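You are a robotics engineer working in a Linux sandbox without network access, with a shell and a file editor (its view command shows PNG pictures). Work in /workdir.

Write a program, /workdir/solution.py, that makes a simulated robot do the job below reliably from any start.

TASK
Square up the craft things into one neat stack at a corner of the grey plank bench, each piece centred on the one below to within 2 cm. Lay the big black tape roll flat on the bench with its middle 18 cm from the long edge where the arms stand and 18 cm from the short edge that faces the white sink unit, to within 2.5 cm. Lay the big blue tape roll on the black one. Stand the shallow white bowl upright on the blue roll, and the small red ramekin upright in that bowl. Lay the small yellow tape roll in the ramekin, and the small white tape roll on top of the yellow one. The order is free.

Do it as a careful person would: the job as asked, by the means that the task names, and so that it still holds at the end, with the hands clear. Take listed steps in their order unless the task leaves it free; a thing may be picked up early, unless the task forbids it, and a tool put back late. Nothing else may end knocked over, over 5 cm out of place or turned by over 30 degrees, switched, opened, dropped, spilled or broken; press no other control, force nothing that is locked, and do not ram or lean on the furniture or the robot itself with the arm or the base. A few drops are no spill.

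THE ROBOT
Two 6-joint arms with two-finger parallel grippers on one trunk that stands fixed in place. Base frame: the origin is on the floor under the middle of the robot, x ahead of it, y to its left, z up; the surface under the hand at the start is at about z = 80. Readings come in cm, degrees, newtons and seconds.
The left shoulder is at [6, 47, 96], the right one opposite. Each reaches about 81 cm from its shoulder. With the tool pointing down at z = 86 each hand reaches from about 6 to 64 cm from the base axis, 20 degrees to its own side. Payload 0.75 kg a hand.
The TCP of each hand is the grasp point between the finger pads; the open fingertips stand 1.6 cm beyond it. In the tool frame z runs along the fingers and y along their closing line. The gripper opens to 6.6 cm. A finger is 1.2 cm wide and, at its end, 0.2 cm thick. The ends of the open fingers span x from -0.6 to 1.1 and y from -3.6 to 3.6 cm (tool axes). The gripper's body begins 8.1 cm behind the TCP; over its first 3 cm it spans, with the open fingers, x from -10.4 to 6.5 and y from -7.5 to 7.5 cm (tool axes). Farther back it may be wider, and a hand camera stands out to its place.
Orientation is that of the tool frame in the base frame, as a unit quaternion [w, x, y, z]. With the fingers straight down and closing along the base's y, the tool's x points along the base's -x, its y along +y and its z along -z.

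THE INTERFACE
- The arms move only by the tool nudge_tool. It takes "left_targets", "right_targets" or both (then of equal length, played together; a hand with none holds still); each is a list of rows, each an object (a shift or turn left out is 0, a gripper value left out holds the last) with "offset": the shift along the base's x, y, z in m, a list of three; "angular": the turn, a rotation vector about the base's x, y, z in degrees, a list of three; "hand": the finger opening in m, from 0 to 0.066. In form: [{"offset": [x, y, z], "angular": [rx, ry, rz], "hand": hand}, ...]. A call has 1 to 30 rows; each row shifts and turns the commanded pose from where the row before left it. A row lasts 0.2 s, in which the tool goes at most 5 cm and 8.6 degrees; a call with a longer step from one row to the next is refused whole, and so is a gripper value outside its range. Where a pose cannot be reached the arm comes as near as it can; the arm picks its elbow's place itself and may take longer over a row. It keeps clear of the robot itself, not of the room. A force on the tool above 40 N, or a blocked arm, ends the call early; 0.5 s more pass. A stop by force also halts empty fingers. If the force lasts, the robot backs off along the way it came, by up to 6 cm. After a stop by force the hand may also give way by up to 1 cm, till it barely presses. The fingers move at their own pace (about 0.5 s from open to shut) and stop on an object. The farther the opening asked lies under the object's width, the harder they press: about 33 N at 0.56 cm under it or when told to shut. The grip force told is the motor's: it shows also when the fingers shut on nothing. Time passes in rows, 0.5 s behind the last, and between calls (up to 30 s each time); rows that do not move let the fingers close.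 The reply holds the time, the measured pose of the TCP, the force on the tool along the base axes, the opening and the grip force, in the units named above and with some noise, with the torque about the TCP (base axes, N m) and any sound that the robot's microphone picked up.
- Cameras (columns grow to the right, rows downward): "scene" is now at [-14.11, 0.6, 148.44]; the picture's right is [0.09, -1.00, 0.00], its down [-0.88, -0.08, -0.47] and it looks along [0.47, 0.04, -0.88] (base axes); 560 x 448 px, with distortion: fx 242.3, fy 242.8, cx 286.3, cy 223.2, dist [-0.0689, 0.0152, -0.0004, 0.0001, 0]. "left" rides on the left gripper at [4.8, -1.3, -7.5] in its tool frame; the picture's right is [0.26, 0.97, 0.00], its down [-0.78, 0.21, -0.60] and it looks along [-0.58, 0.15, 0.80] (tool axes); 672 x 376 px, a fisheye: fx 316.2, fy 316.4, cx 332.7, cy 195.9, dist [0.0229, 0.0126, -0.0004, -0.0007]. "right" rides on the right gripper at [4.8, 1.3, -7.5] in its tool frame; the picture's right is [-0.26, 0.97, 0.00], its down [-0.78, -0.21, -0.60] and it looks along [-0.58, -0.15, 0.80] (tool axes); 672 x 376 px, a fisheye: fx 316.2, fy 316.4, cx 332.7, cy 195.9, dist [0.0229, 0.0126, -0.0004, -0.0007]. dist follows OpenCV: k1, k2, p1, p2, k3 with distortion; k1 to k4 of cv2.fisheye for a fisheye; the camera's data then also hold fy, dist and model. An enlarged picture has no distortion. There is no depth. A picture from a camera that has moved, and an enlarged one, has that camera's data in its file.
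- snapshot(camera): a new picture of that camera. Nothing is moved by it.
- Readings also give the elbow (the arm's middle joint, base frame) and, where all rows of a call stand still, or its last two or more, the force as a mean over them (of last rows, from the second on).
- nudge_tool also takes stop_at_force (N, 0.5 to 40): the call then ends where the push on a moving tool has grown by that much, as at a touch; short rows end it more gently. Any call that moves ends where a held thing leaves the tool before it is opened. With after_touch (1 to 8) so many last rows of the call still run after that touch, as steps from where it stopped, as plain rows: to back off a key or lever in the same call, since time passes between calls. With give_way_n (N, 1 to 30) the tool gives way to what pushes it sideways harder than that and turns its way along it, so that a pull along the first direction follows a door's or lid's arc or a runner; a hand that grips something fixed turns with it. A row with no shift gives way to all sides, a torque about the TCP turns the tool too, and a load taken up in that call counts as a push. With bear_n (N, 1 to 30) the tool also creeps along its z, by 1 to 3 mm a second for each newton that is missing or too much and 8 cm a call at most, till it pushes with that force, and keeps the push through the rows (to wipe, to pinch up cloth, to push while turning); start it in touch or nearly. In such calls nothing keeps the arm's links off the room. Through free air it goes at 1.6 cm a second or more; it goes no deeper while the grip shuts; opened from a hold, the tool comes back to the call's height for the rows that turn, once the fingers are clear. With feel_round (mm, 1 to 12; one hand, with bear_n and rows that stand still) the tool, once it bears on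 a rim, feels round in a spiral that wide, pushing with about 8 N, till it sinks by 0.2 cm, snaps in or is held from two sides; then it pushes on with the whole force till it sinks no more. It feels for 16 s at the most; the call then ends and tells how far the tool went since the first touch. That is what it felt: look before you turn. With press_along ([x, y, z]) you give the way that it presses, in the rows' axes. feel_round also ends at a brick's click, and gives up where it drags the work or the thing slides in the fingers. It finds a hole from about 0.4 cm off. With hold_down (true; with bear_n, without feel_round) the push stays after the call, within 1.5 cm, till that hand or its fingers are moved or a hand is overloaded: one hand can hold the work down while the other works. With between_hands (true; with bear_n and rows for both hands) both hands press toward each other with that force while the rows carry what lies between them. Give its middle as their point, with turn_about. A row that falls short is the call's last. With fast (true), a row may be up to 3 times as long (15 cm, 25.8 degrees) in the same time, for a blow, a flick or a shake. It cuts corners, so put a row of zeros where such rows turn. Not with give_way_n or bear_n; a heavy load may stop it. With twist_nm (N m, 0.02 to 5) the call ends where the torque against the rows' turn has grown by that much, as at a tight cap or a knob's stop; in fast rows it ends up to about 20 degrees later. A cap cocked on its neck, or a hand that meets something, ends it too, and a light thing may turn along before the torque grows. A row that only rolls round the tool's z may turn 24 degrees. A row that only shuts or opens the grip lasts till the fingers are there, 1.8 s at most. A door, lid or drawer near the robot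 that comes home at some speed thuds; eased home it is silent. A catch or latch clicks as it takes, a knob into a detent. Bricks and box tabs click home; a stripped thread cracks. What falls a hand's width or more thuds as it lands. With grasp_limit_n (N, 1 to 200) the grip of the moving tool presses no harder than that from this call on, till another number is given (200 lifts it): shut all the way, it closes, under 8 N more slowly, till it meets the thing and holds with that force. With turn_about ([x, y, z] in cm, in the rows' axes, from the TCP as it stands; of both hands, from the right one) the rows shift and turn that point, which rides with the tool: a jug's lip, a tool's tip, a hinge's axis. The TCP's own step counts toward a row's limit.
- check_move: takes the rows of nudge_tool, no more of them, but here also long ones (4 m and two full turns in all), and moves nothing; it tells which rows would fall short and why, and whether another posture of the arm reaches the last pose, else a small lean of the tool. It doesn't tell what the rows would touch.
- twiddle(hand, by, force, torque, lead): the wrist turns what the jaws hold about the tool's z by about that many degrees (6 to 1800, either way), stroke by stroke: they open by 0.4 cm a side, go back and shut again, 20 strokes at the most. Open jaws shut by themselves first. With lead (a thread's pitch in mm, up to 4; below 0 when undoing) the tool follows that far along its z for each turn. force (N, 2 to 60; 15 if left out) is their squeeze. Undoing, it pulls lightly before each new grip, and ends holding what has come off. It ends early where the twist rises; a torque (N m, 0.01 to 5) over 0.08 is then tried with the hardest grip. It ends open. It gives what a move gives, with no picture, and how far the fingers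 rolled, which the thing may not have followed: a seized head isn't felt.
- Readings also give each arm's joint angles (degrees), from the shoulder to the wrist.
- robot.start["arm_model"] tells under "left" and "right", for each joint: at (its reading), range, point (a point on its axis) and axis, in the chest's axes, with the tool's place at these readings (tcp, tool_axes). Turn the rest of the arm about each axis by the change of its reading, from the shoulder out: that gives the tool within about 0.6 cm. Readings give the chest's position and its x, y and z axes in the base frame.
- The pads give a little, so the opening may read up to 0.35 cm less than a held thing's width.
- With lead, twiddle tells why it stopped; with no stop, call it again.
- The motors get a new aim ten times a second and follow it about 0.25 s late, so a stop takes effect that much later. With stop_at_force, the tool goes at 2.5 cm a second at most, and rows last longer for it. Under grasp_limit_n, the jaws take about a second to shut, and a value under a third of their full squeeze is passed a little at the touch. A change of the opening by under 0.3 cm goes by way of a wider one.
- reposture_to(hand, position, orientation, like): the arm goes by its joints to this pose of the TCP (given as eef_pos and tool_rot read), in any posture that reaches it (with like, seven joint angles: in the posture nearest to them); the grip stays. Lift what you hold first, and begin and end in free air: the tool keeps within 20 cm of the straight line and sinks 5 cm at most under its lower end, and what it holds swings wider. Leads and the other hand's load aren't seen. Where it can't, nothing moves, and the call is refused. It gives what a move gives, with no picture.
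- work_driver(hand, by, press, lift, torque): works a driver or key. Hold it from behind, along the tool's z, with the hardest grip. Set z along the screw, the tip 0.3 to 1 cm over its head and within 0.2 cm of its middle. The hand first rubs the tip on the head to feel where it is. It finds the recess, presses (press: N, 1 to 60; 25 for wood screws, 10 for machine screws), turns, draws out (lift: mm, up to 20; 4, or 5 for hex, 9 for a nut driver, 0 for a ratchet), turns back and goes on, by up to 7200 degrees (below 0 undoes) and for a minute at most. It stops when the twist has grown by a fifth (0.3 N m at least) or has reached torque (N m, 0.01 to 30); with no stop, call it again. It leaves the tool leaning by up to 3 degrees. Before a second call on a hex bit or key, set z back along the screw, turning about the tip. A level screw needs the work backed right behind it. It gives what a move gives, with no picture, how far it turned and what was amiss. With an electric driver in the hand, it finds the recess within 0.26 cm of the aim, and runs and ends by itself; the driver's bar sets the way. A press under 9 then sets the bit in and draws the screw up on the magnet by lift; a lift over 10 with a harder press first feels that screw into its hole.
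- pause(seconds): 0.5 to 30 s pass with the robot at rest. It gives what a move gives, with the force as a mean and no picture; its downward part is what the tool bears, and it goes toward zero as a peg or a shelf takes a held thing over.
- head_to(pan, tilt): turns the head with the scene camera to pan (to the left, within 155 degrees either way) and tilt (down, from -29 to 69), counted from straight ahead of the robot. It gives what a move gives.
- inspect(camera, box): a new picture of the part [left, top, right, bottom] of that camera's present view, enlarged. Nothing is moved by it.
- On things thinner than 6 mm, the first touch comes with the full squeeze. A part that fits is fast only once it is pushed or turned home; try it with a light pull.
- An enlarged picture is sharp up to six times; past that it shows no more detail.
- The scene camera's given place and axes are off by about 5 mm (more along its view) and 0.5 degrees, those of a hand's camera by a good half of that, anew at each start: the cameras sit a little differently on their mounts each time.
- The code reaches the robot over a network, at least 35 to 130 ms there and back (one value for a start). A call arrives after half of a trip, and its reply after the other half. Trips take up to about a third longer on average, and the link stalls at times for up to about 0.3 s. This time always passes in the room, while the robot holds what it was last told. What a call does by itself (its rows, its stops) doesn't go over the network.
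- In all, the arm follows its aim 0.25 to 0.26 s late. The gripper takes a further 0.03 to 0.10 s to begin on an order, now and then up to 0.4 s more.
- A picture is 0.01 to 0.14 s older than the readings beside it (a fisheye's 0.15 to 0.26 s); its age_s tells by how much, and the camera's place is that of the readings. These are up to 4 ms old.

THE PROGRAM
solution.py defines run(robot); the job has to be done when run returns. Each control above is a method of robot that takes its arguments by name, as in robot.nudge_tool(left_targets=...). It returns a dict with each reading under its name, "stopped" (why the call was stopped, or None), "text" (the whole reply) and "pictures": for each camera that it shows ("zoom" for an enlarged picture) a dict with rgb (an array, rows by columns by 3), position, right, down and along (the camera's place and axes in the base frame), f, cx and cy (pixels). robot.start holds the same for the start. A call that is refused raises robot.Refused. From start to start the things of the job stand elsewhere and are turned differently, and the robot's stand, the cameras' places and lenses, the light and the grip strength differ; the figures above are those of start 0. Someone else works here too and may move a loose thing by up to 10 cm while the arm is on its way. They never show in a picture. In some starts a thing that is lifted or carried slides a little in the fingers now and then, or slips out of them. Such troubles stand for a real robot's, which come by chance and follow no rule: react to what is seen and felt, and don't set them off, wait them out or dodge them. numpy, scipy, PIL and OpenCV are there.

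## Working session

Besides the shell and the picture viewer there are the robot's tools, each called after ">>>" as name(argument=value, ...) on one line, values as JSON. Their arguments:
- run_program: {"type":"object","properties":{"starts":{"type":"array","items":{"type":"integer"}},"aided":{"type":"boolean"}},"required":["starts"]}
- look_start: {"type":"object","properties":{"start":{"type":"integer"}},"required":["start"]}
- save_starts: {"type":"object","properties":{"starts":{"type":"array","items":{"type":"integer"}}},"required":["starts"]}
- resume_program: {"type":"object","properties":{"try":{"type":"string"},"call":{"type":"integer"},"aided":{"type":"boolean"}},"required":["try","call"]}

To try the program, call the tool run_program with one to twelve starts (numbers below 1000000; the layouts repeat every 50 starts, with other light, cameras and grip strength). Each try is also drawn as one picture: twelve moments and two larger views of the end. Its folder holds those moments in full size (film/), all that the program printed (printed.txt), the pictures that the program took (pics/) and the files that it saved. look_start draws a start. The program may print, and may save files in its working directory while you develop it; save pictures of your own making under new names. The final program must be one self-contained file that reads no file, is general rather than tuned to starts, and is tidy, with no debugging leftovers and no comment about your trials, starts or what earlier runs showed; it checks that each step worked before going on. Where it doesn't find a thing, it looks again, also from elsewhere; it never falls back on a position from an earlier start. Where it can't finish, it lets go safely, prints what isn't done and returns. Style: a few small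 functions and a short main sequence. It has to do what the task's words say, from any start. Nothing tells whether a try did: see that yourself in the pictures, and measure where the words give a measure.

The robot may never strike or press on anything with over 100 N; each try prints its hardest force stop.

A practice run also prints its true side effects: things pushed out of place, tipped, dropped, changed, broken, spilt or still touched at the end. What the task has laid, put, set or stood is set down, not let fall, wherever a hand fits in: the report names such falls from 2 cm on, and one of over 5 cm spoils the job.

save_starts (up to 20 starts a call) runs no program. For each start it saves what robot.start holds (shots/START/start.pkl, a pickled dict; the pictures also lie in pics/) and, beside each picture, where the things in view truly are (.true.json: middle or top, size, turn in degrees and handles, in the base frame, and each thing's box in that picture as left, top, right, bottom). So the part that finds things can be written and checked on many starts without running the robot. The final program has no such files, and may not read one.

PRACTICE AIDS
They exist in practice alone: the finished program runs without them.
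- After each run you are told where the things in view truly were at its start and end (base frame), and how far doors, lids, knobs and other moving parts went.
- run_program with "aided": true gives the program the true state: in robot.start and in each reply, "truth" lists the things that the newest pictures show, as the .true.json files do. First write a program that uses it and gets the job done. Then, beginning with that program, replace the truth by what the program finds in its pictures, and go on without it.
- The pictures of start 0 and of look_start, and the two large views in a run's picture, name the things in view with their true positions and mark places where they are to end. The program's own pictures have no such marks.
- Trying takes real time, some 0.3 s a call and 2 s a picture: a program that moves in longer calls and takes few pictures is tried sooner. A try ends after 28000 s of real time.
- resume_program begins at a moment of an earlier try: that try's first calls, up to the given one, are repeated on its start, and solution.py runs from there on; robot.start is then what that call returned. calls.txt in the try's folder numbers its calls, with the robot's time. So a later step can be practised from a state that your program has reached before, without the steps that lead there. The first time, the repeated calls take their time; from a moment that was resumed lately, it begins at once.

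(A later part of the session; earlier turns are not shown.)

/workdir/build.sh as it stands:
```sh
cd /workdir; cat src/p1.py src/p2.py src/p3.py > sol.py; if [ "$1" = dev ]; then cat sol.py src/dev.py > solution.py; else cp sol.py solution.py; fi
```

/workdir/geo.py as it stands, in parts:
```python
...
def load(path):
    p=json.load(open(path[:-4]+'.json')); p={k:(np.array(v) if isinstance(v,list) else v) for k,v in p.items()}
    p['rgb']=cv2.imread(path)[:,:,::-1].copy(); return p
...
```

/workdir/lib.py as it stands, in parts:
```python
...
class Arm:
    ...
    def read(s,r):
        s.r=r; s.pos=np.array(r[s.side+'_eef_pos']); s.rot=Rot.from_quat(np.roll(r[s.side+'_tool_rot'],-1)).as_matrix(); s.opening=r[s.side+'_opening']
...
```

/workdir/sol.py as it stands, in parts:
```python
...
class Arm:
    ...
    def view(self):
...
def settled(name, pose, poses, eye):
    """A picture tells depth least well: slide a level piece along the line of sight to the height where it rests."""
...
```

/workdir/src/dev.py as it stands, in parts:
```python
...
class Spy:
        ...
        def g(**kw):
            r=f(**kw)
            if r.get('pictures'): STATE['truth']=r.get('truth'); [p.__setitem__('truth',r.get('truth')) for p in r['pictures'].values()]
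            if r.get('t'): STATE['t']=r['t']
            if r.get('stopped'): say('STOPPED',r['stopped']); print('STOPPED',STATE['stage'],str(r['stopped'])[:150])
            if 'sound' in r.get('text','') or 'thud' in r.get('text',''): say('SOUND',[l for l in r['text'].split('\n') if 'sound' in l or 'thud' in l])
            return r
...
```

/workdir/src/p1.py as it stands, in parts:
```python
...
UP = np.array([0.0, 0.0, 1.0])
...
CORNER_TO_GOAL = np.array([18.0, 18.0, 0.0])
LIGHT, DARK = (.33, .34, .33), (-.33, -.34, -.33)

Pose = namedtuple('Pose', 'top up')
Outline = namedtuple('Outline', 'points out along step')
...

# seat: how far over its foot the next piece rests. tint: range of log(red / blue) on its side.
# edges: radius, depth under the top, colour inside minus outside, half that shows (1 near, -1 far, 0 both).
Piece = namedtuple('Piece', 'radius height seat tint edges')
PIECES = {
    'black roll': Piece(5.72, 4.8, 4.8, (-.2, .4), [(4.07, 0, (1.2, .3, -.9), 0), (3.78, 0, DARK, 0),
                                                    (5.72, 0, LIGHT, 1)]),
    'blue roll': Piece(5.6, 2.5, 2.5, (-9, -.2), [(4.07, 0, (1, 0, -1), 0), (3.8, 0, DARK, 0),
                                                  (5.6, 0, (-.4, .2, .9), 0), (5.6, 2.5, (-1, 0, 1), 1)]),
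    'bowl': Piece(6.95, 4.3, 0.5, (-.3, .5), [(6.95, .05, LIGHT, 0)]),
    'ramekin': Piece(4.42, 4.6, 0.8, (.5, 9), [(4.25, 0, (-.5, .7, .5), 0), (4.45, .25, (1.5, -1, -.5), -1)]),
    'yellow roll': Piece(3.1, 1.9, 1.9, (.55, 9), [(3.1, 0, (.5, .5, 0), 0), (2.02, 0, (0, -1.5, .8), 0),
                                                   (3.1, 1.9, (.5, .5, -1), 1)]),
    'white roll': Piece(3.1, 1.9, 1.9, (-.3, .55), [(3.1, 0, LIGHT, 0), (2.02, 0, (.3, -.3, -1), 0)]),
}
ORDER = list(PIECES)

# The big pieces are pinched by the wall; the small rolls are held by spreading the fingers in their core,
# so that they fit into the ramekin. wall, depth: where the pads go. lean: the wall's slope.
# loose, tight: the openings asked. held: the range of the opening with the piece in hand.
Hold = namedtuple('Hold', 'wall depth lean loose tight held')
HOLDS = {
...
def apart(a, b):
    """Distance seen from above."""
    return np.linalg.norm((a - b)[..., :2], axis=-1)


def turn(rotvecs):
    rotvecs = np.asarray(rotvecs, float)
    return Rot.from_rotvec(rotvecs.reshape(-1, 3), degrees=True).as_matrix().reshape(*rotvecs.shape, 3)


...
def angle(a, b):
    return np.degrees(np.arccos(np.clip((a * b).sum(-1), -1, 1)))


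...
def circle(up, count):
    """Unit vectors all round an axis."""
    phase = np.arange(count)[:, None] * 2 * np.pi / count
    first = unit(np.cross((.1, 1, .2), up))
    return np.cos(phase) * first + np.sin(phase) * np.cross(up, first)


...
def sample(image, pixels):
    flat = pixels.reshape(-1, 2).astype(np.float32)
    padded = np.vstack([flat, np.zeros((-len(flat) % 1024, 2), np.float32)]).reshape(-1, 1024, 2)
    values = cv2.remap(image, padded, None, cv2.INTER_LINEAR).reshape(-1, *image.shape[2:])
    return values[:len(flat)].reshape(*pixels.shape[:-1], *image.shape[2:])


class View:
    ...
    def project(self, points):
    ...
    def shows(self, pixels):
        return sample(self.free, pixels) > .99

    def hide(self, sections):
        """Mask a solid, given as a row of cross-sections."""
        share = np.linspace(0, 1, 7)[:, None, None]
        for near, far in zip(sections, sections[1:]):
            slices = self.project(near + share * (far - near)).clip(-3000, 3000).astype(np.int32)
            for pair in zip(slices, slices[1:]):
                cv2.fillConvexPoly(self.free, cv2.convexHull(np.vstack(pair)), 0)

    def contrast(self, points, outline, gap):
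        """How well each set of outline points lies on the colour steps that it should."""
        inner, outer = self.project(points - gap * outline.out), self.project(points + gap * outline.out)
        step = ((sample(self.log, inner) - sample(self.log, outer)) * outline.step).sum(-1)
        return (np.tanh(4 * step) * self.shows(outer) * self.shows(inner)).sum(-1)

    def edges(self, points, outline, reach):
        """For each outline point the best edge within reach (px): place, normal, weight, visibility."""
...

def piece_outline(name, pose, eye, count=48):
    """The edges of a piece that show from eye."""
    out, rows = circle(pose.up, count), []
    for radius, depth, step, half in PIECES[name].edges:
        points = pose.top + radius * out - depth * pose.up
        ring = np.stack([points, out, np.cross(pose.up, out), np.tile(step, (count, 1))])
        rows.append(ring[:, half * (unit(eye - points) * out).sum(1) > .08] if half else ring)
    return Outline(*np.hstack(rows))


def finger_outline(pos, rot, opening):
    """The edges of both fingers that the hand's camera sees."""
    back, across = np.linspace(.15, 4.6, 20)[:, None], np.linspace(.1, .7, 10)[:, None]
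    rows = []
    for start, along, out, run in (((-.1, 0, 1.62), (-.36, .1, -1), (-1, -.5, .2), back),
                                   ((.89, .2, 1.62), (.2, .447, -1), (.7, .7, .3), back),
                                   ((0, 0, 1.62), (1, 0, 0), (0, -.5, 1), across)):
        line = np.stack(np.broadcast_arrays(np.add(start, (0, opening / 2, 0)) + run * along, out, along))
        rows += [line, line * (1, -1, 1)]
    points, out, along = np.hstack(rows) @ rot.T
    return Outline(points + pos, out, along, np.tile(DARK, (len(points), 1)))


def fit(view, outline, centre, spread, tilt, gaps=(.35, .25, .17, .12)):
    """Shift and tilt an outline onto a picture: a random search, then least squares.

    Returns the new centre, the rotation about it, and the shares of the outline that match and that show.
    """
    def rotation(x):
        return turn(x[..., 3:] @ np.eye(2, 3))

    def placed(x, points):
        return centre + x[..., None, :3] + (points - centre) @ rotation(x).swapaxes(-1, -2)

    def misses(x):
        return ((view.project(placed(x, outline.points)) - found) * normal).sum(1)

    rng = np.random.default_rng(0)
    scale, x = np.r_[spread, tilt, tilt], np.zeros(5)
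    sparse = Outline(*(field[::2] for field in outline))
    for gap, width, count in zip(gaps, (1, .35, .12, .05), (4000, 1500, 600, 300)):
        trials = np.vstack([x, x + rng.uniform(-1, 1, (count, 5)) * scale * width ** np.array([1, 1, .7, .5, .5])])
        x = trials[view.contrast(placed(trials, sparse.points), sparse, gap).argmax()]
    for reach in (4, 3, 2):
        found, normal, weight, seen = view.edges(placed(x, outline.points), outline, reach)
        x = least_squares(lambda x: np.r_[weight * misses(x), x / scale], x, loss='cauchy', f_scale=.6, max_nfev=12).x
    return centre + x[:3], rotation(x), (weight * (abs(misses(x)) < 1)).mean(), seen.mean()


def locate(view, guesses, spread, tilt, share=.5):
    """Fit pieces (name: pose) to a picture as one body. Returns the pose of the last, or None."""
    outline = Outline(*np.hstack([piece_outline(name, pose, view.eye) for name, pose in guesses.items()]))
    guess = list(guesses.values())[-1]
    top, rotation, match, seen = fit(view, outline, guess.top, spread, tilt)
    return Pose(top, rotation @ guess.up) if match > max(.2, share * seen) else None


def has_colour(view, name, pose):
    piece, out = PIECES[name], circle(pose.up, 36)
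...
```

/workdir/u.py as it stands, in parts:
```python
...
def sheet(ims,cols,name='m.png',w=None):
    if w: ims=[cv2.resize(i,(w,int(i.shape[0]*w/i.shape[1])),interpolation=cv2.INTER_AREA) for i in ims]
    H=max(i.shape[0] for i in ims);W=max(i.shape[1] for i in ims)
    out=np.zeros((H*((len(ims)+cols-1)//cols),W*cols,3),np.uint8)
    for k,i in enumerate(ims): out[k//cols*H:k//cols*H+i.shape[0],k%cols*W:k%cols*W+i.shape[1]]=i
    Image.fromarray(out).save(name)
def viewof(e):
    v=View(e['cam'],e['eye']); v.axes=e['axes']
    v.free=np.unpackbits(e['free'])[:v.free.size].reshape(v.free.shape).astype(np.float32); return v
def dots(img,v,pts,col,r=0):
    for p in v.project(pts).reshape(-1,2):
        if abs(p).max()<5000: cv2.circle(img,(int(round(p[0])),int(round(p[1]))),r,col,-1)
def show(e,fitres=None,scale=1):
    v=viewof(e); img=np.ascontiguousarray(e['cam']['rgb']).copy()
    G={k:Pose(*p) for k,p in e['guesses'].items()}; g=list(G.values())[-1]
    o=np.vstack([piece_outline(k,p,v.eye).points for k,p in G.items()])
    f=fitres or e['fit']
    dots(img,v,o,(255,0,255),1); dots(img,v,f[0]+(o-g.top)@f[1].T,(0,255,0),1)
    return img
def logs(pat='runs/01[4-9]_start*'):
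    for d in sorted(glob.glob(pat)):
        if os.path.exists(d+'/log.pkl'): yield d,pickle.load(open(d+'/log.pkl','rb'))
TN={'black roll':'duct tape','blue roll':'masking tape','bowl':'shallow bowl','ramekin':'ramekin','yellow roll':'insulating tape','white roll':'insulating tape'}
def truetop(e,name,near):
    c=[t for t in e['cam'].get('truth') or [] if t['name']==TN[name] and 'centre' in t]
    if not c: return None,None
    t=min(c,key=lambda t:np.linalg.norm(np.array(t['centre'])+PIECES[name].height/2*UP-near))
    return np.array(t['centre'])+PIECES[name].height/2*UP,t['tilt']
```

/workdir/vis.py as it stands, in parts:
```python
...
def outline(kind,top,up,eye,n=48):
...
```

```bash
cd /workdir && cp -r src src_v1 && python3 - <<'E'
p=open('src/p1.py').read()
a=p.index("# seat: how far"); b=p.index("ORDER = list")
p=p[:a]+'''# seat: how far over its foot the next piece rests. tint: range of log(red / blue) on its side.
# edges: radius, depth under the top, colour inside minus outside, and where the edge shows:
# a range of how far the side faces the camera (outward over upward part of the line of sight).
Piece = namedtuple('Piece', 'radius height seat tint edges')
ALL, NEAR, FAR = (-99, 99), (.08, 99), (-99, -.08)
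PIECES = {
    'black roll': Piece(5.72, 4.8, 4.8, (-.2, .4), [
        (4.07, 0, (1.2, .3, -.9), ALL), (3.78, 0, DARK, ALL), (5.72, 0, LIGHT, NEAR)]),
    'blue roll': Piece(5.6, 2.5, 2.5, (-9, -.2), [
        (4.07, 0, (1, 0, -1), ALL), (3.8, 0, DARK, ALL), (5.6, 0, (-.4, .2, .9), ALL), (5.6, 2.5, (-1, 0, 1), NEAR)]),
    'bowl': Piece(6.95, 4.3, 0.5, (-.3, .5), [
        (6.95, .05, LIGHT, ALL), (5.45, 3.75, LIGHT, (.55, 99))]),
    'ramekin': Piece(4.42, 4.6, 0.8, (.5, 9), [
        (4.2, 0, (-.5, .7, .5), ALL), (4.45, .25, (1.5, -1, -.5), (-.6, 0)), (4.2, 4.4, (1.5, -1, -.5), (.12, 99))]),
    'yellow roll': Piece(3.1, 1.9, 1.9, (.55, 9), [
        (3.1, 0, (.5, .5, 0), ALL), (2.02, 0, (0, -1.5, .8), ALL), (3.1, 1.9, (.5, .5, -1), NEAR)]),
    'white roll': Piece(3.1, 1.9, 1.9, (-.3, .55), [
        (3.1, 0, LIGHT, ALL), (2.02, 0, (.3, -.3, -1), ALL)]),
}
'''+p[b:]
a=p.index("def piece_outline"); b=p.index("def finger_outline")
p=p[:a]+'''def piece_outline(name, pose, eye, count=48):
    """The edges of a piece that show from eye."""
    out, rows = circle(pose.up, count), []
    for radius, depth, step, (low, high) in PIECES[name].edges:
        points = pose.top + radius * out - depth * pose.up
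        facing = ((eye - points) * out).sum(1) / np.maximum((eye - points) @ pose.up, 1)
        ring = np.stack([points, out, np.cross(pose.up, out), np.tile(step, (count, 1))])
        rows.append(ring[:, (low < facing) & (facing < high)])
    return Outline(*np.hstack(rows))


'''+p[b:]
open('src/p1.py','w').write(p)
E
bash build.sh dev; cat > t11.py <<'E'
# per-edge residuals on level pieces standing on the bench, height fixed by the rolls of the same run
from u import *
import collections
R=collections.defaultdict(list)
for d,L in logs():
    E=[e for e in L[6:] if e['stage']=='survey' and e['ok']]
    dz=[]
    for e in E:
        n=list(e['guesses'])[-1]; t,_=truetop(e,n,e['fit'][0])
        if t is not None and n in('black roll','blue roll') and t[2]<86: dz.append(e['fit'][0]-t)
    off=np.median(dz,0); seenp=set()
    for e in E:
        n=list(e['guesses'])[-1]; t,tilt=truetop(e,n,e['fit'][0])
        if t is None or tilt or np.linalg.norm(t+off-e['fit'][0])>1.5 or (n,tuple(t)) in seenp: continue
        if t[2]>86 and n!='bowl': continue
        seenp.add((n,tuple(t)))
        v=viewof(e); f=e['fit'][0]; top=v.eye+(f-v.eye)*(t[2]+off[2]-v.eye[2])/(f[2]-v.eye[2])
        o=piece_outline(n,Pose(top,UP),v.eye,72)
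        found,normal,w,seen=v.edges(o.points,o,4)
        px=v.project(o.points); res=((found-px)*normal).sum(1)
        J=lambda dirs:((v.project(o.points+.01*dirs)-px)*normal).sum(1)/.01
        key=np.c_[apart(o.points,top),top[2]-o.points[:,2]].round(2)
        R[n].append(dict(key=key,res=res,w=w,jr=J(o.out),jd=J(-UP),jx=J(np.eye(3)[0]),jy=J(np.eye(3)[1]),fac=((v.eye-o.points)*o.out).sum(1)/((v.eye-o.points)@UP)))
for n,rows in R.items():
    keys=sorted({tuple(k) for r in rows for k in r['key']})
    def resid(x):
        out=[]
        for i,r in enumerate(rows):
            idx=np.array([keys.index(tuple(k)) for k in r['key']]) if 'idx' not in r else r['idx']; r['idx']=idx
            out.append(r['w']*(r['res']-r['jr']*x[2*idx]-r['jd']*x[2*idx+1]-r['jx']*x[2*len(keys)+2*i]-r['jy']*x[2*len(keys)+2*i+1]))
        return np.r_[np.hstack(out),x[1:2*len(keys):2]*10]
    x=least_squares(resid,np.zeros(2*len(keys)+2*len(rows)),loss='cauchy',f_scale=.5).x
    rr=resid(x)[:-len(keys)]; idx=np.hstack([r['idx'] for r in rows]); w=np.hstack([r['w'] for r in rows]); fac=np.hstack([r['fac'] for r in rows])
    print(n,len(rows))
    for j,k in enumerate(keys):
        s=''
        for lo,hi in((-9,-.6),(-.6,-.3),(-.3,0),(0,.3),(.3,.6),(.6,.9),(.9,9)):
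            m=(idx==j)&(fac>lo)&(fac<=hi)
            s+=' | %.2f %+.1f'%((w*(abs(rr)<1))[m].mean(),np.median(rr[m&(w>.5)]) if (m&(w>.5)).any() else 0) if m.any() else ' |          '
        print('  ',np.array(k),'->',np.array(k)+x[2*j:2*j+2],s)
E
python3 t11.py
```

```text
white roll 15
   [2.02 0.  ] -> [2.03 0.  ]  | 0.37 +0.0 | 0.90 -0.0 | 0.98 -0.0 | 0.97 -0.0 | 0.87 -0.0 | 0.38 +0.0 | 0.05 -3.8
   [3.1 0. ] -> [ 3.11 -0.  ]  | 0.99 +0.1 | 1.00 -0.0 | 1.00 -0.1 | 0.95 +0.0 | 0.99 -0.0 | 0.99 +0.0 | 1.00 +0.1
yellow roll 15
   [2.02 0.  ] -> [2.02 0.  ]  | 0.21 +0.0 | 0.66 +0.0 | 0.90 -0.0 | 0.91 -0.0 | 0.64 -0.0 | 0.12 +0.0 | 0.00 +0.0
   [3.1 0. ] -> [ 3.1 -0. ]  | 0.99 +0.0 | 1.00 +0.0 | 0.99 -0.1 | 0.99 -0.0 | 1.00 -0.0 | 0.99 +0.0 |          
   [3.1 1.9] -> [3.08 1.91]  |           |           |           | 0.94 -0.0 | 1.00 +0.0 | 1.00 -0.0 |          
ramekin 10
   [4.2 0. ] -> [ 4.28 -0.  ]  | 0.99 +0.2 | 1.00 -0.2 | 1.00 -0.3 | 1.00 -0.2 | 0.95 +0.0 | 1.00 +0.2 | 1.00 +0.0
   [4.2 4.4] -> [4.21 4.55]  |           |           |           | 0.95 +0.1 | 0.99 -0.1 | 0.99 +0.0 | 0.78 +0.0
   [4.45 0.25] -> [4.5  0.08]  |           | 1.00 +0.0 | 1.00 -0.0 |           |           |           |          
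bowl 30
   [5.45 3.75] -> [5.44 3.85]  |           |           |           |           | 1.00 +0.1 | 0.74 -0.1 | 0.54 -0.1
   [6.95 0.05] -> [6.97 0.07]  | 0.94 +0.1 | 0.98 -0.0 | 0.97 -0.1 | 0.99 -0.1 | 0.98 +0.0 | 0.98 +0.1 | 1.00 +0.1
blue roll 12
   [3.8 0. ] -> [ 3.79 -0.  ]  | 1.00 +0.0 | 1.00 +0.0 | 1.00 -0.0 | 1.00 -0.1 | 1.00 -0.1 | 1.00 +0.0 | 1.00 +0.0
   [4.07 0.  ] -> [ 4.11 -0.  ]  | 1.00 +0.1 | 1.00 -0.1 | 1.00 -0.1 | 1.00 -0.1 | 1.00 -0.1 | 1.00 +0.1 | 1.00 +0.1
   [5.6 0. ] -> [ 5.61 -0.  ]  | 0.95 +0.1 | 1.00 -0.1 | 1.00 -0.2 | 0.97 -0.0 | 1.00 -0.1 | 1.00 +0.1 | 1.00 +0.1
   [5.6 2.5] -> [5.58 2.5 ]  |           |           |           | 0.96 +0.0 | 0.99 -0.0 | 0.90 +0.0 | 0.99 +0.0
black roll 21
   [3.78 0.  ] -> [ 3.77 -0.01]  | 1.00 +0.0 | 1.00 -0.0 | 1.00 +0.0 | 1.00 -0.0 | 1.00 -0.0 | 1.00 +0.0 |          
   [4.07 0.  ] -> [ 4.08 -0.01]  | 1.00 +0.1 | 1.00 -0.0 | 1.00 -0.1 | 1.00 -0.0 | 1.00 -0.0 | 1.00 +0.1 |          
   [5.72 0.  ] -> [5.72 0.02]  |           |           |           | 0.94 +0.0 | 1.00 -0.0 | 1.00 +0.0 |          
```

```bash
cd /workdir && python3 - <<'E'
p=open('src/p1.py').read()
p=p.replace("(4.07, 0, (1, 0, -1), ALL)","(4.11, 0, (1, 0, -1), ALL)")
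p=p.replace("(6.95, .05, LIGHT, ALL), (5.45, 3.75, LIGHT, (.55, 99))","(6.97, .07, LIGHT, ALL), (5.44, 3.85, LIGHT, (.5, 99))")
p=p.replace("(4.2, 0, (-.5, .7, .5), ALL), (4.45, .25, (1.5, -1, -.5), (-.6, 0)), (4.2, 4.4, (1.5, -1, -.5), (.12, 99))","(4.28, 0, (-.5, .7, .5), ALL), (4.5, .08, RED, (-.6, 0)), (4.21, 4.55, RED, (.12, 99))")
p=p.replace("LIGHT, DARK = (.33, .34, .33), (-.33, -.34, -.33)","LIGHT, DARK, RED = (.33, .34, .33), (-.33, -.34, -.33), (1.5, -1, -.5)")
a=p.index("def fit("); b=p.index("def locate")
p=p[:a]+'''def fit(view, outline, centre, spread, tilt, gaps=(.35, .25, .17, .12)):
    """Shift and tilt an outline onto a picture: random searches from several seeds, then least squares.

    Returns the new centre, the rotation about it, and the shares of the outline that match and that show.
    """
    def rotation(x):
        return turn(x[..., 3:] @ np.eye(2, 3))

    def placed(x, points):
        return centre + x[..., None, :3] + (points - centre) @ rotation(x).swapaxes(-1, -2)

    def polish(x):
        def misses(x):
            return ((view.project(placed(x, outline.points)) - found) * normal).sum(1)

        for reach in (4, 3, 2):
            found, normal, weight, seen = view.edges(placed(x, outline.points), outline, reach)
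            x = least_squares(lambda x: np.r_[weight * misses(x), 2 * x / scale], x, loss='cauchy', f_scale=.6,
                              max_nfev=10).x
        return centre + x[:3], rotation(x), (weight * (abs(misses(x)) < 1)).mean(), seen.mean()

    rng = np.random.default_rng(0)
    scale, seeds = np.r_[spread, tilt, tilt], np.zeros((1, 5))
    sparse = Outline(*(field[::2] for field in outline))
    for gap, width, count, keep in zip(gaps, (1, .35, .12, .05), (5000, 300, 150, 100), (12, 6, 3, 3)):
        steps = rng.uniform(-1, 1, (count, 1, 5)) * scale * width ** np.array([1, 1, .7, .5, .5])
        trials = seeds + steps * np.linspace(0, 2, count).clip(0, 1)[:, None, None]
        score = view.contrast(placed(trials.reshape(-1, 5), sparse.points), sparse, gap).reshape(count, -1)
        if len(seeds) > 1:
            trials, score = trials[score.argmax(0), np.arange(len(seeds))], score.max(0)
        seeds = trials.reshape(-1, 5)[np.argsort(-score.ravel())[:keep]]
    return max(map(polish, seeds), key=lambda result: result[2])


'''+p[b:]
open('src/p1.py','w').write(p)
E
bash build.sh dev; cat > t12.py <<'E'
from u import *
import time,multiprocessing as mp
def work(d):
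    L=pickle.load(open(d+'/log.pkl','rb')); out=[]
    offs=[(truetop(e,list(e['guesses'])[-1],e['fit'][0])[0],e['fit'][0]) for e in L[6:] if e['stage']=='survey' and e['ok'] and list(e['guesses'])[-1] in('black roll','blue roll')]
    offs=[(t,f-t) for t,f in offs if t is not None and np.linalg.norm(f-t)<2.5]
    for k,e in enumerate(L):
        n=list(e['guesses'])[-1]; hand=bool(e['cam'].get('model'))
        if e['stage']=='survey' and k%3 or k<6: continue
        v=viewof(e); G={a:Pose(*p) for a,p in e['guesses'].items()}
        o=Outline(*np.hstack([piece_outline(a,p,v.eye) for a,p in G.items()]))
        t0=time.time(); f=fit(v,o,G[n].top,e['spread'],e['tilt']); dt=time.time()-t0
        err=olderr=None
        if not hand:
            t,tilt=truetop(e,n,f[0])
            if t is not None:
                off=min(offs,key=lambda x:apart(x[0],t))[1]; err=f[0]-t-off; olderr=e['fit'][0]-t-off
        out.append(dict(d=d,k=k,n=n,hand=hand,stage=e['stage'],f=f,old=e['fit'],err=err,olderr=olderr,dt=dt,g=G[n]))
    return out
if __name__=='__main__':
    cv2.setNumThreads(1)
    with mp.Pool(2) as P: R=sum(P.map(work,sorted(glob.glob(sys.argv[1]))),[])
    pickle.dump(R,open('R.pkl','wb'))
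    import collections
    S=collections.defaultdict(list)
    for r in R: S[(r['stage'],r['hand'],r['n'])].append(r)
    for k,rs in sorted(S.items()):
        q=np.array([r['f'][2]/max(r['f'][3],.01) for r in rs]); s='%-32s n=%d q %s seen %s'%(k,len(rs),np.percentile(q,[0,10,50]),np.percentile([r['f'][3] for r in rs],[0,50]))
        er=np.array([r['err'] for r in rs if r['err'] is not None and r['f'][2]>.45])
        if len(er): s+=' err mean %s max %s'%(er.mean(0),abs(er).max(0))
        print(s)
    print('dt',np.mean([r['dt'] for r in R]))
E
OMP_NUM_THREADS=1 OPENBLAS_NUM_THREADS=1 python3 t12.py 'runs/014*'
```

```text
('', False, 'white roll')        n=10 q [0.99 0.99 1.  ] seen [1. 1.] err mean [-0.   -0.01  0.62] max [0.19 0.1  1.31]
('', False, 'yellow roll')       n=5 q [0.93 0.96 1.  ] seen [1. 1.] err mean [ 0.13 -0.03  0.48] max [0.28 0.09 1.03]
('pick', True, 'black roll')     n=22 q [0.26 0.9  0.97] seen [0.49 0.68]
('pick', True, 'blue roll')      n=24 q [0.19 0.91 0.98] seen [0.48 0.67]
('pick', True, 'bowl')           n=27 q [0.26 0.85 1.  ] seen [0.44 0.58]
('pick', True, 'ramekin')        n=22 q [0.66 0.95 1.  ] seen [0.46 0.65]
('pick', True, 'white roll')     n=30 q [0.61 0.88 0.95] seen [0.95 1.  ]
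('pick', True, 'yellow roll')    n=30 q [0.75 0.81 0.95] seen [0.95 1.  ]
('place', False, 'black roll')   n=20 q [0.57 0.65 0.78] seen [1. 1.] err mean [-0.14  0.03  0.13] max [0.4  0.16 0.35]
('place', False, 'blue roll')    n=20 q [0.78 0.78 0.81] seen [1. 1.] err mean [ 0.15 -0.04 -0.19] max [0.3  0.18 0.3 ]
('place', False, 'bowl')         n=26 q [0.37 0.81 0.88] seen [1. 1.] err mean [-0.15  0.02  0.06] max [0.39 0.21 0.29]
('place', False, 'ramekin')      n=22 q [0.68 0.74 0.79] seen [1. 1.] err mean [ 0.14 -0.05 -0.17] max [0.58 0.39 0.51]
('place', True, 'ramekin')       n=40 q [0.39 0.76 0.8 ] seen [0.4 0.5]
('survey', False, 'black roll')  n=7 q [0.26 0.71 1.  ] seen [1. 1.] err mean [-0.  0.  0.] max [0.01 0.   0.02]
('survey', False, 'blue roll')   n=16 q [0.16 0.98 0.99] seen [1. 1.] err mean [ 0.08 -0.02 -0.08] max [0.11 0.04 0.15]
('survey', False, 'bowl')        n=29 q [0.87 0.89 0.95] seen [1. 1.] err mean [-0.15  0.01  0.05] max [0.54 0.15 0.4 ]
('survey', False, 'ramekin')     n=25 q [0.76 0.78 0.99] seen [1. 1.] err mean [ 0.1  -0.03 -0.06] max [0.52 0.26 0.58]
('survey', False, 'white roll')  n=30 q [0.61 0.99 1.  ] seen [1. 1.] err mean [ 0.1  -0.04 -0.01] max [3.72 1.52 2.68]
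('survey', False, 'yellow roll') n=31 q [0.23 0.71 1.  ] seen [1. 1.] err mean [ 0.13 -0.   -0.13] max [0.29 0.12 0.29]
dt 0.1363317239175149
```

```bash
cd /workdir && cat > t13.py <<'E'
from u import *
R=pickle.load(open('R.pkl','rb'))
sel=[r for r in R if eval(sys.argv[1],dict(r=r,q=r['f'][2]/max(r['f'][3],.01),np=np,err=0 if r['err'] is None else abs(r['err']).max(),tilt=angle(r['f'][1]@r['g'].up,r['g'].up),**{k:r[k] for k in('n','hand','stage','d','k')}))]
print(len(sel)); ims=[]; C={}
for r in sel[:int(sys.argv[2]) if len(sys.argv)>2 else 12]:
    if r['d'] not in C: C={r['d']:pickle.load(open(r['d']+'/log.pkl','rb'))}
    im=show(C[r['d']][r['k']],r['f']); cv2.putText(im,'%s #%d %.2f/%.2f'%(r['d'][5:],r['k'],r['f'][2],r['f'][3]),(5,25),0,.8,(255,255,0),2); ims.append(cv2.resize(im,(400,int(400*im.shape[0]/im.shape[1])),interpolation=cv2.INTER_AREA))
    print(r['d'][5:],r['k'],r['stage'],r['n'],'d',r['f'][0]-r['g'].top,'up',(r['f'][1]@r['g'].up)[:2],'err',r['err'])
sheet(ims,4)
E
python3 t13.py "(q<.7 and (hand or stage=='survey')) or (err>.7 and stage) or q<.6" 16
```

```text
15
014_start24 25 pick blue roll d [-0.3   0.36  0.28] up [-0.02  0.05] err None
014_start24 30 survey blue roll d [-2.17 -1.16  1.4 ] up [-0.   -0.01] err [-2.92 -7.64  1.47]
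014_start25 40 pick bowl d [ 2.01  0.01 -0.44] up [ 0.02 -0.01] err None
014_start25 77 pick white roll d [ 0.42 -0.44  0.05] up [-0.03  0.02] err None
014_start33 44 place bowl d [ 0.57 -0.    0.65] up [0.05 0.02] err [-2.48  1.34  1.65]
014_start33 82 place ramekin d [ 0.64 -0.77 -0.5 ] up [-0.02  0.  ] err None
014_start33 84 survey white roll d [-5.34  2.28  5.77] up [-0.08  0.03] err [ 3.72 -1.52 -2.68]
014_start33 87 survey yellow roll d [-0.11 -0.18  0.05] up [-0.09  0.07] err [ 5.34  0.01 -8.4 ]
014_start47 15 pick black roll d [-0.92 -0.07  0.95] up [-0.    0.03] err None
014_start47 21 survey black roll d [ 0.58 -0.49  0.46] up [ 0.   -0.03] err [2.41 8.89 0.54]
014_start48 15 place black roll d [-0.02 -0.33  0.79] up [-0.02  0.03] err [-0.37  0.16  0.31]
014_start48 16 place black roll d [ 0.12 -0.01 -0.09] up [0. 0.] err [-0.18  0.09  0.19]
014_start48 57 pick ramekin d [ 0.51 -0.68 -0.52] up [-0.01  0.04] err None
014_start48 75 survey yellow roll d [-0.17  0.01 -0.06] up [-0.01  0.  ] err [-0.1   0.01  0.03]
014_start6 54 survey yellow roll d [-0.06  0.17 -0.01] up [-0.01 -0.  ] err [-0.23 -0.01  0.13]
```

View /workdir/m.png

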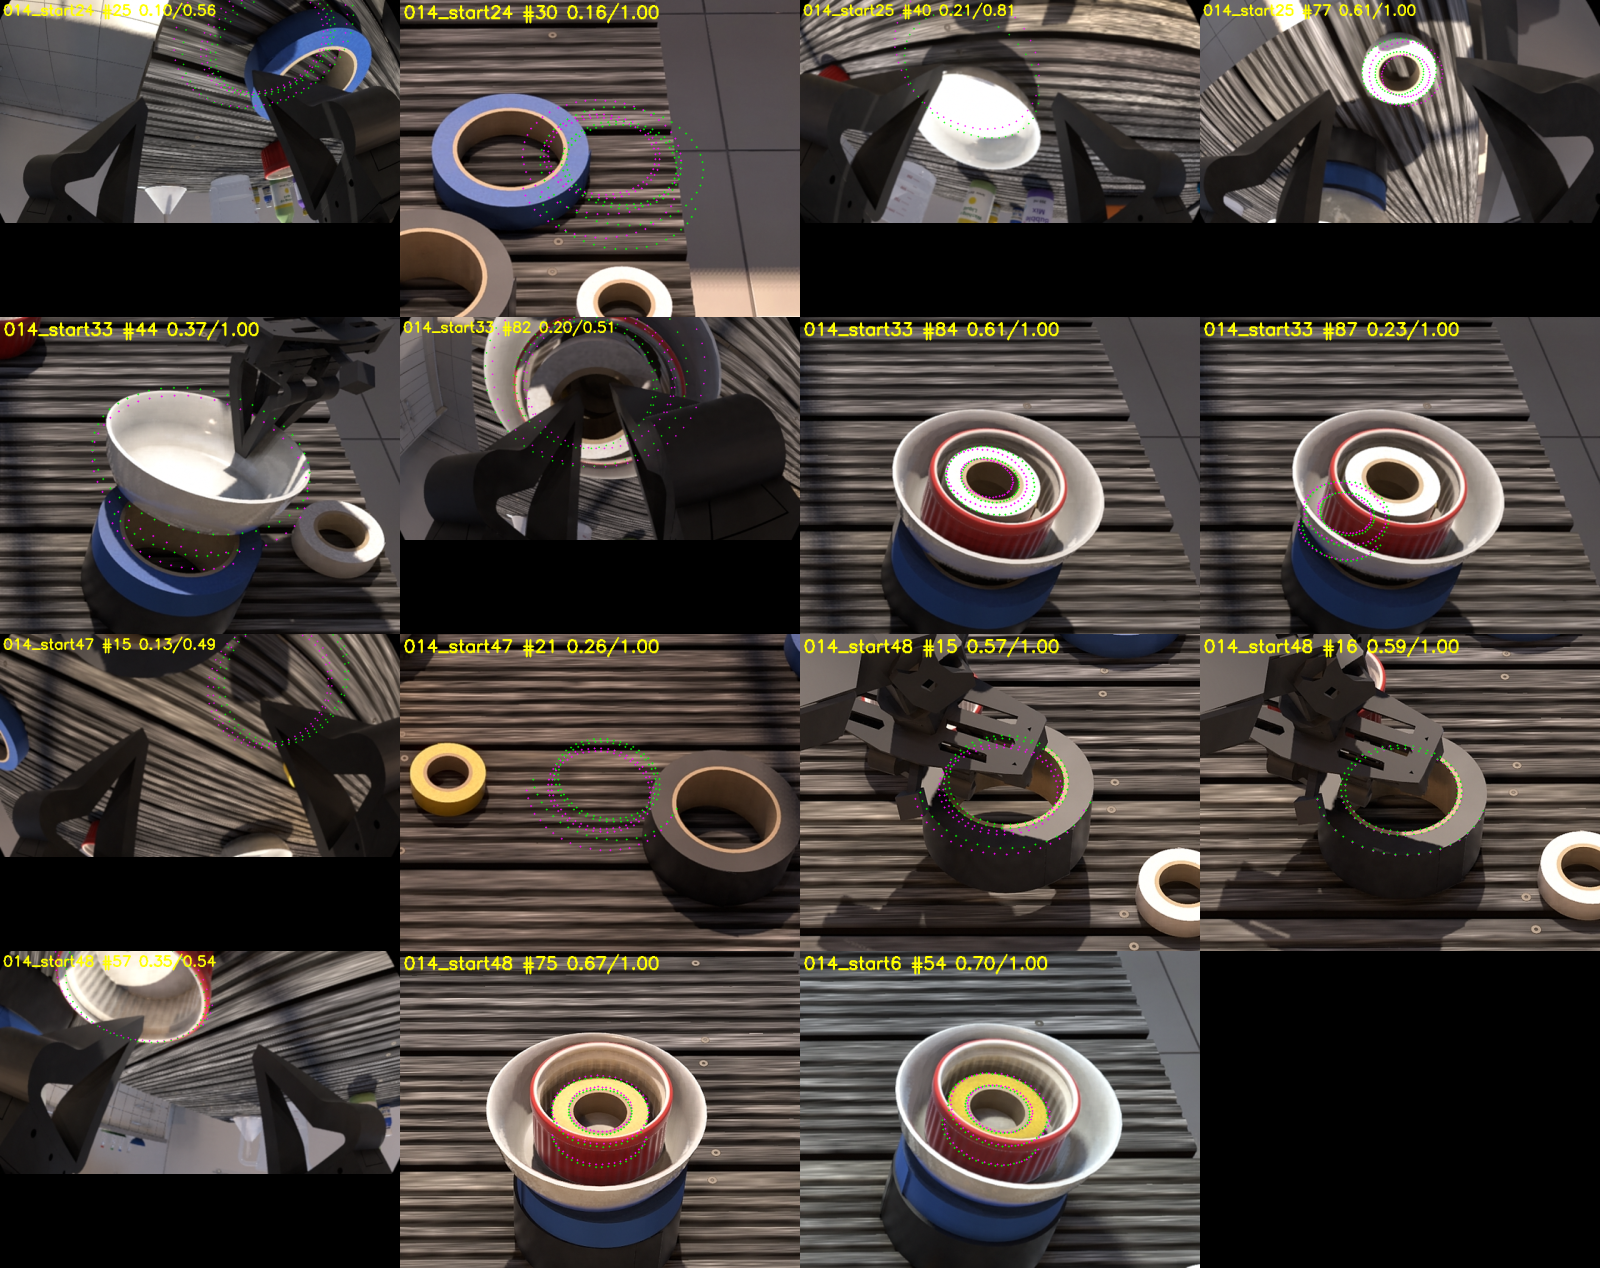

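```bash
cd /workdir && cat > t14.py <<'E'
from u import *
import collections
S=collections.defaultdict(list)
probe={'black roll':(4.9,0),'blue roll':(4.9,0),'bowl':(6.8,.6),'ramekin':(4.42,.7),'yellow roll':(2.55,0),'white roll':(2.55,0)}
for d,L in logs(sys.argv[1]):
    for e in L:
        n=list(e['guesses'])[-1]
        if e['cam'].get('model') or e['fit'][2]<.55: continue
        t,_=truetop(e,n,e['fit'][0])
        if t is None or np.linalg.norm(t-e['fit'][0])>2.5: continue
        v=viewof(e); top=e['fit'][0]; out=circle(UP,36); near=out[np.argsort(out@(v.eye-top))[-12:]]
        c=np.median(sample(v.log,v.project(top+probe[n][0]*near-probe[n][1]*UP)),0); g=np.median(v.log[::8,::8,0]-v.log[::8,::8,2])
        S[n].append((c[0]-c[2],c[0]-c[2]-g,c[0]-c[1],c.mean()-np.median(v.log[::8,::8])))
for n,x in S.items():
    x=np.array(x); print(n,len(x)); [print('    ',l,np.percentile(x[:,i],[0,2,50,98,100])) for i,l in enumerate(('r/b','r/b rel','r/g','bright'))]
E
python3 t14.py 'runs/01[34]*'
```

```text
black roll 58
     r/b [-0.17 -0.16  0.06  0.23  0.23]
     r/b rel [-0.25 -0.24 -0.06 -0.02 -0.02]
     r/g [-0.04 -0.03  0.06  0.16  0.16]
     bright [-0.49 -0.49  0.29  0.65  0.66]
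blue roll 77
     r/b [-0.95 -0.93 -0.5  -0.25 -0.25]
     r/b rel [-1.03 -1.01 -0.62 -0.41 -0.41]
     r/g [-0.37 -0.35 -0.15 -0.04 -0.04]
     bright [-0.11  0.1   0.58  0.96  1.14]
bowl 130
     r/b [0.05 0.1  0.27 0.45 0.49]
     r/b rel [-0.04 -0.01  0.14  0.21  0.22]
     r/g [0.05 0.08 0.14 0.23 0.24]
     bright [-0.22  0.04  0.18  0.48  0.94]
ramekin 124
     r/b [0.79 0.84 1.17 1.41 1.48]
     r/b rel [0.78 0.79 1.09 1.26 1.3 ]
     r/g [0.82 0.85 1.12 1.28 1.29]
     bright [-0.82 -0.82 -0.54 -0.28 -0.19]
yellow roll 96
     r/b [0.3  0.31 0.68 1.09 1.09]
     r/b rel [0.06 0.06 0.45 0.85 0.86]
     r/g [-0.   -0.    0.09  0.37  0.53]
     bright [0.34 0.65 0.76 0.98 1.12]
white roll 108
     r/b [-0.   -0.    0.01  0.18  0.19]
     r/b rel [-0.21 -0.21 -0.07  0.01  0.02]
     r/g [-0.   -0.    0.    0.11  0.12]
     bright [0.6  0.62 0.98 1.12 1.14]
```

```bash
cd /workdir && cat > t14.py <<'E'
from u import *
import collections
S=collections.defaultdict(list)
for d,L in logs(sys.argv[1]):
    for e in L:
        n=list(e['guesses'])[-1]
        if e['cam'].get('model') or e['fit'][2]<.55: continue
        t,_=truetop(e,n,e['fit'][0])
        if t is None or np.linalg.norm(t-e['fit'][0])>2.5: continue
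        v=viewof(e); top=e['fit'][0]; out=circle(UP,36); near=out[np.argsort(out@(v.eye-top))[-12:]]; R=PIECES[n].radius
        a,b=[np.median(sample(v.log,v.project(top+r*near-dp*UP))@(0,1,-1)) for r,dp in((R-.55,0),(R,.7))]
        S[n].append((a,b,max(a,b,key=abs)))
for n,x in S.items():
    x=np.array(x); print(n,len(x),*[np.percentile(x[:,i],[0,50,100]) for i in range(3)])
E
python3 t14.py 'runs/01[34]*'
```

```text
black roll 58 [-0.12  0.03  0.08] [-0.02  0.05  0.08] [-0.12  0.04  0.08]
blue roll 77 [-0.58 -0.35 -0.21] [-0.5  -0.43 -0.39] [-0.58 -0.43 -0.39]
bowl 130 [-0.07  0.04  0.09] [-0.03  0.11  0.21] [-0.07  0.11  0.21]
ramekin 124 [0.   0.08 0.74] [-0.03  0.07  0.18] [0.03 0.1  0.74]
yellow roll 96 [0.04 0.53 0.89] [-0.05  1.14  1.26] [0.04 1.14 1.26]
white roll 108 [-0.    0.01  0.07] [0.05 0.12 0.17] [0.05 0.12 0.17]
```

```bash
cd /workdir && sed -i 's/a,b=\[np.median(sample(v.log,v.project(top+r\*near-dp\*UP))@(0,1,-1)) for r,dp in((R-.55,0),(R,.7))\]/a,b=[np.median(sample(v.log,v.project(top+p))@(0,1,-1)) for p in((R-.55)*out,R*near-.7*UP)]/' t14.py && sed -i 's/np.percentile(x\[:,i\],\[0,50,100\])/np.percentile(x[:,i],[0,2,50,100])/' t14.py && python3 t14.py 'runs/01[34]*'
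```

```text
black roll 58 [-0.11 -0.05  0.04  0.08] [-0.02 -0.01  0.05  0.08] [-0.11 -0.05  0.05  0.08]
blue roll 77 [-0.48 -0.48 -0.34 -0.22] [-0.5  -0.5  -0.43 -0.39] [-0.5  -0.5  -0.43 -0.39]
bowl 130 [-0.02 -0.01  0.04  0.08] [-0.03 -0.02  0.11  0.21] [-0.03  0.03  0.11  0.21]
ramekin 124 [0.01 0.01 0.07 0.14] [-0.03 -0.02  0.07  0.18] [0.02 0.03 0.09 0.18]
yellow roll 96 [0.3  0.32 0.56 0.9 ] [-0.05 -0.04  1.14  1.26] [0.43 0.53 1.14 1.26]
white roll 108 [-0.   -0.    0.01  0.07] [0.05 0.05 0.12 0.17] [0.05 0.05 0.12 0.17]
```

```bash
cd /workdir && cat > t15.py <<'E'
from u import *
import collections
S=collections.defaultdict(list); rng=np.random.default_rng(1)
def cyl(name,pose,m=.2):
    ring=(PIECES[name].radius+m)*circle(pose.up,16)
    return np.array([pose.top+ring,pose.top-PIECES[name].height*pose.up+ring*(.8 if name=='bowl' else 1)])
for d,L in logs('runs/014*'):
    P={}; last=None
    for k,e in enumerate(L):
        n=list(e['guesses'])[-1]
        if e['stage']=='survey' and e['ok']:
            P[n]=Pose(e['fit'][0],UP)
            if n=='bowl' and e['fit'][0][2]>90 and k%2==0:
                v=viewof(e); g=P['blue roll']; t,_=truetop(e,'blue roll',g.top); tb,_=truetop(e,'bowl',e['fit'][0])
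                v.hide(cyl('bowl',P['bowl']))
                f=fit(v,piece_outline('blue roll',g,v.eye),g.top,(2.5,2.5,.01),.01)
                if t is not None: S['blue under bowl'].append((f[2],f[3],f[2]/f[3],*((f[0]-e['fit'][0])-(t-tb))[:2]))
        if e['stage']=='place' and not e['cam'].get('model') and n!='black roll' and e['spread'][0]>2 and e['fit'][0][2]>88.5 and e['fit'][2]>.5:
            s=ORDER[ORDER.index(n)-1]
            if apart(P[s].top,e['fit'][0])>4: continue
            v=viewof(e); v.hide(cyl(n,Pose(e['fit'][0],UP)))
            r=[]
            for j in range(5):
                a=rng.uniform(0,6.3); g=Pose(P[s].top+(j>0)*rng.uniform(3,8)*np.array([np.cos(a),np.sin(a),0]),UP)
                f=fit(v,piece_outline(s,g,v.eye),g.top,(.5,.5,.01),.01); r.append(f[2]/max(f[3],.01))
                if j==0: seen=f[3]
            S[s].append((seen,r[0],max(r[1:])))
for n,x in S.items(): print(n); print(np.array(x).T[:,:16])
E
python3 t15.py
```

```text
black roll
[[0.33 0.4  0.25 0.38 0.26 0.32 0.19 0.14 0.33 0.21]
 [0.67 0.83 0.1  0.16 0.17 0.71 0.27 0.38 0.23 0.72]
 [0.23 0.36 0.27 0.34 0.24 0.2  0.23 0.23 0.4  0.37]]
bowl
[[0.69 0.71 0.47 0.41 0.7  0.54 0.81 0.56 0.79 0.56]
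 [0.95 0.93 0.92 0.77 0.85 0.97 0.98 0.97 0.96 1.  ]
 [0.23 0.25 0.31 0.34 0.26 0.25 0.29 0.29 0.22 0.23]]
blue under bowl
[[ 0.09  0.09  0.11  0.08  0.07  0.07  0.1   0.08  0.1   0.47  0.13  0.14  0.13  0.16  0.09  0.1 ]
 [ 0.33  0.32  0.24  0.24  0.26  0.28  0.28  0.25  0.31  0.52  0.53  0.5   0.5   0.56  0.22  0.36]
 [ 0.28  0.28  0.47  0.36  0.27  0.24  0.35  0.34  0.31  0.91  0.24  0.28  0.27  0.28  0.41  0.27]
 [-1.58 -1.44 -1.16 -1.49 -1.49 -1.47 -1.39 -1.47 -1.39  0.33 -1.39 -1.43 -1.3  -1.35 -1.48 -1.33]
 [ 0.2   0.61 -0.16 -0.08 -0.08  0.1   0.29  0.32  0.28 -0.17  0.92  0.65  0.69  0.9   0.11  0.79]]
blue roll
[[0.25 0.25 0.21 0.43 0.37 0.25 0.19 0.22 0.53]
 [0.63 0.46 0.41 0.12 0.64 0.51 0.65 0.57 0.8 ]
 [0.16 0.16 0.14 0.12 0.15 0.22 0.14 0.15 0.1 ]]
```

```bash
cd /workdir && cat > t16.py <<'E'
from u import *
ims=[];out=[]
for d,L in logs('runs/014*'):
    P={}
    for k,e in enumerate(L):
        n=list(e['guesses'])[-1]
        if e['stage']=='survey' and e['ok']: P[n]=settled(n,Pose(e['fit'][0],UP),None,e['eye'])
        if not e['cam'].get('model') and n in('bowl','ramekin') and e['fit'][0][2]>90 and e['fit'][2]>.5 and (k%5==0 or e['stage']=='place' and k%2) and P['blue roll'].top[2]>86:
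            v=viewof(e); g=P['blue roll']; t,_=truetop(e,'blue roll',g.top)
            o=piece_outline('blue roll',g,v.eye,96); o=Outline(*np.array(o)[:,o.points[:,2]<g.top[2]-1])
            f=fit(v,o,g.top,(2.5,2.5,.2),.5)
            out.append((f[2],*(f[0]-g.top)))
            if len(ims)<8 and (f[2]<.7 or k%4==0):
                img=e['cam']['rgb'].copy(); dots(img,v,o.points,(255,0,255),1); dots(img,v,f[0]+(o.points-g.top)@f[1].T,(0,255,0),1); ims.append(img[150:])
out=np.array(out); print(len(out)); print(np.percentile(out,[0,5,50,95,100],axis=0)); print(out[abs(out[:,1:]).max(1)>.4]); sheet(ims,4,w=380)
E
python3 t16.py
```

```text
36
[[ 0.05 -1.55 -1.03 -0.03]
 [ 0.14 -1.54 -0.3  -0.03]
 [ 0.95  0.06 -0.01 -0.02]
 [ 1.    0.91  0.38  0.  ]
 [ 1.    2.73  0.38  0.  ]]
[[ 0.06  2.73 -0.77  0.  ]
 [ 0.05  2.59 -1.03  0.  ]
 [ 0.9  -1.54  0.38 -0.03]
 [ 0.17 -1.55  0.38 -0.  ]
 [ 0.62 -1.55  0.38 -0.02]
 [ 1.   -1.53  0.38 -0.01]]
```

View /workdir/m.png

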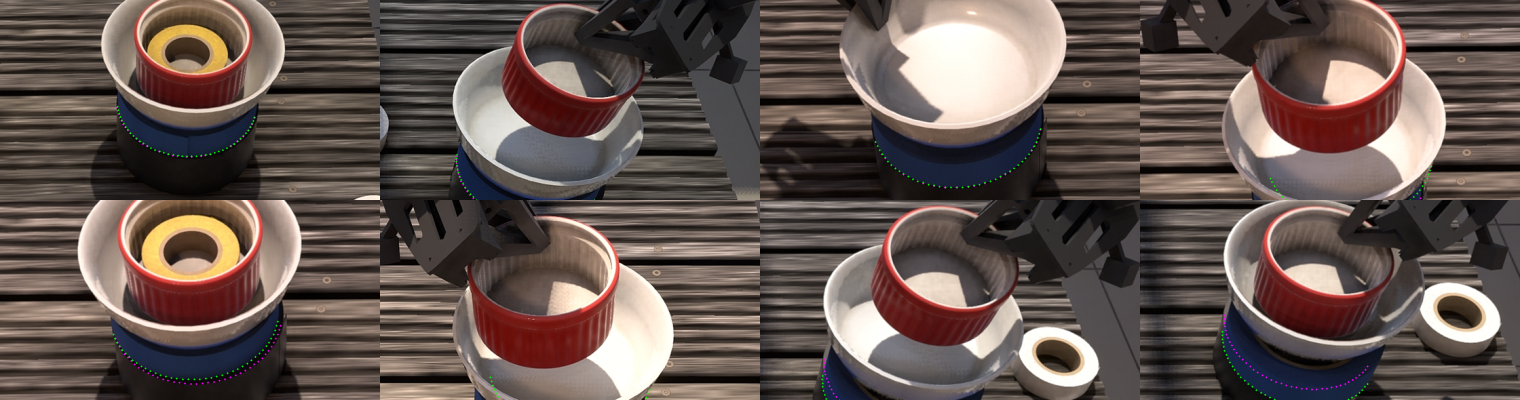

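```bash
cd /workdir && cat > t17.py <<'E'
from u import *
ims=[];out=[];rng=np.random.default_rng(0)
PIECES['black roll']=PIECES['black roll']._replace(edges=[(5.72,4.8,DARK,NEAR)])
for d,L in logs('runs/014*'):
    P={};c=0
    for k,e in enumerate(L):
        n=list(e['guesses'])[-1]
        if e['stage']=='survey' and e['ok']: P[n]=settled(n,Pose(e['fit'][0],UP),None,e['eye'])
        if not e['cam'].get('model') and n=='blue roll' and e['fit'][0][2]>86.5 and e['fit'][2]>.5 and c<3:
            v=viewof(e); g=P['black roll']
            o=piece_outline('black roll',g,v.eye,96)
            if v.shows(v.project(o.points)).mean()<.9: continue
            c+=1
            f=fit(v,o,g.top,(2,2,.2),.5)
            out.append((f[2],*(f[0]-g.top)))
            if len(ims)<8 and c==1:
                img=(255*(e['cam']['rgb']/255)**.6).astype(np.uint8); dots(img,v,o.points[::3],(255,0,255),1); dots(img,v,f[0]+(o.points[::3]-g.top)@f[1].T,(0,255,0),1); ims.append(img[150:])
out=np.array(out); print(out.T); sheet(ims,4,w=380)
E
python3 t17.py
```

```text
[[ 0.7   0.7   0.67  0.27  0.73  0.72  0.66  0.65  0.64  0.25  0.7   0.65  0.57  0.57  0.62  0.56  0.57  0.56  0.7   0.65  0.69  0.69  0.37  0.37  0.66  0.66  0.66  0.66  0.67  0.66]
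 [ 0.02  0.02  0.01 -1.06  0.05 -0.    0.02  0.02  0.02 -0.6  -0.01  0.02 -0.    0.02 -0.01  0.01  0.02  0.03  0.01  0.01 -0.02  0.03 -0.2  -0.2   0.01  0.02  0.04  0.01  0.01  0.01]
 [-0.03 -0.03 -0.04  0.09  0.04  0.04 -0.01 -0.01 -0.   -0.15 -0.01 -0.02 -0.01 -0.02 -0.    0.02  0.01 -0.   -0.01 -0.02 -0.02  0.    0.24  0.25  0.   -0.01 -0.    0.    0.    0.  ]
 [-0.    0.    0.   -0.01  0.01  0.01  0.    0.   -0.   -0.    0.01  0.01  0.   -0.01 -0.01  0.   -0.    0.   -0.01 -0.01 -0.01 -0.    0.01  0.01  0.   -0.   -0.    0.    0.    0.01]]
```

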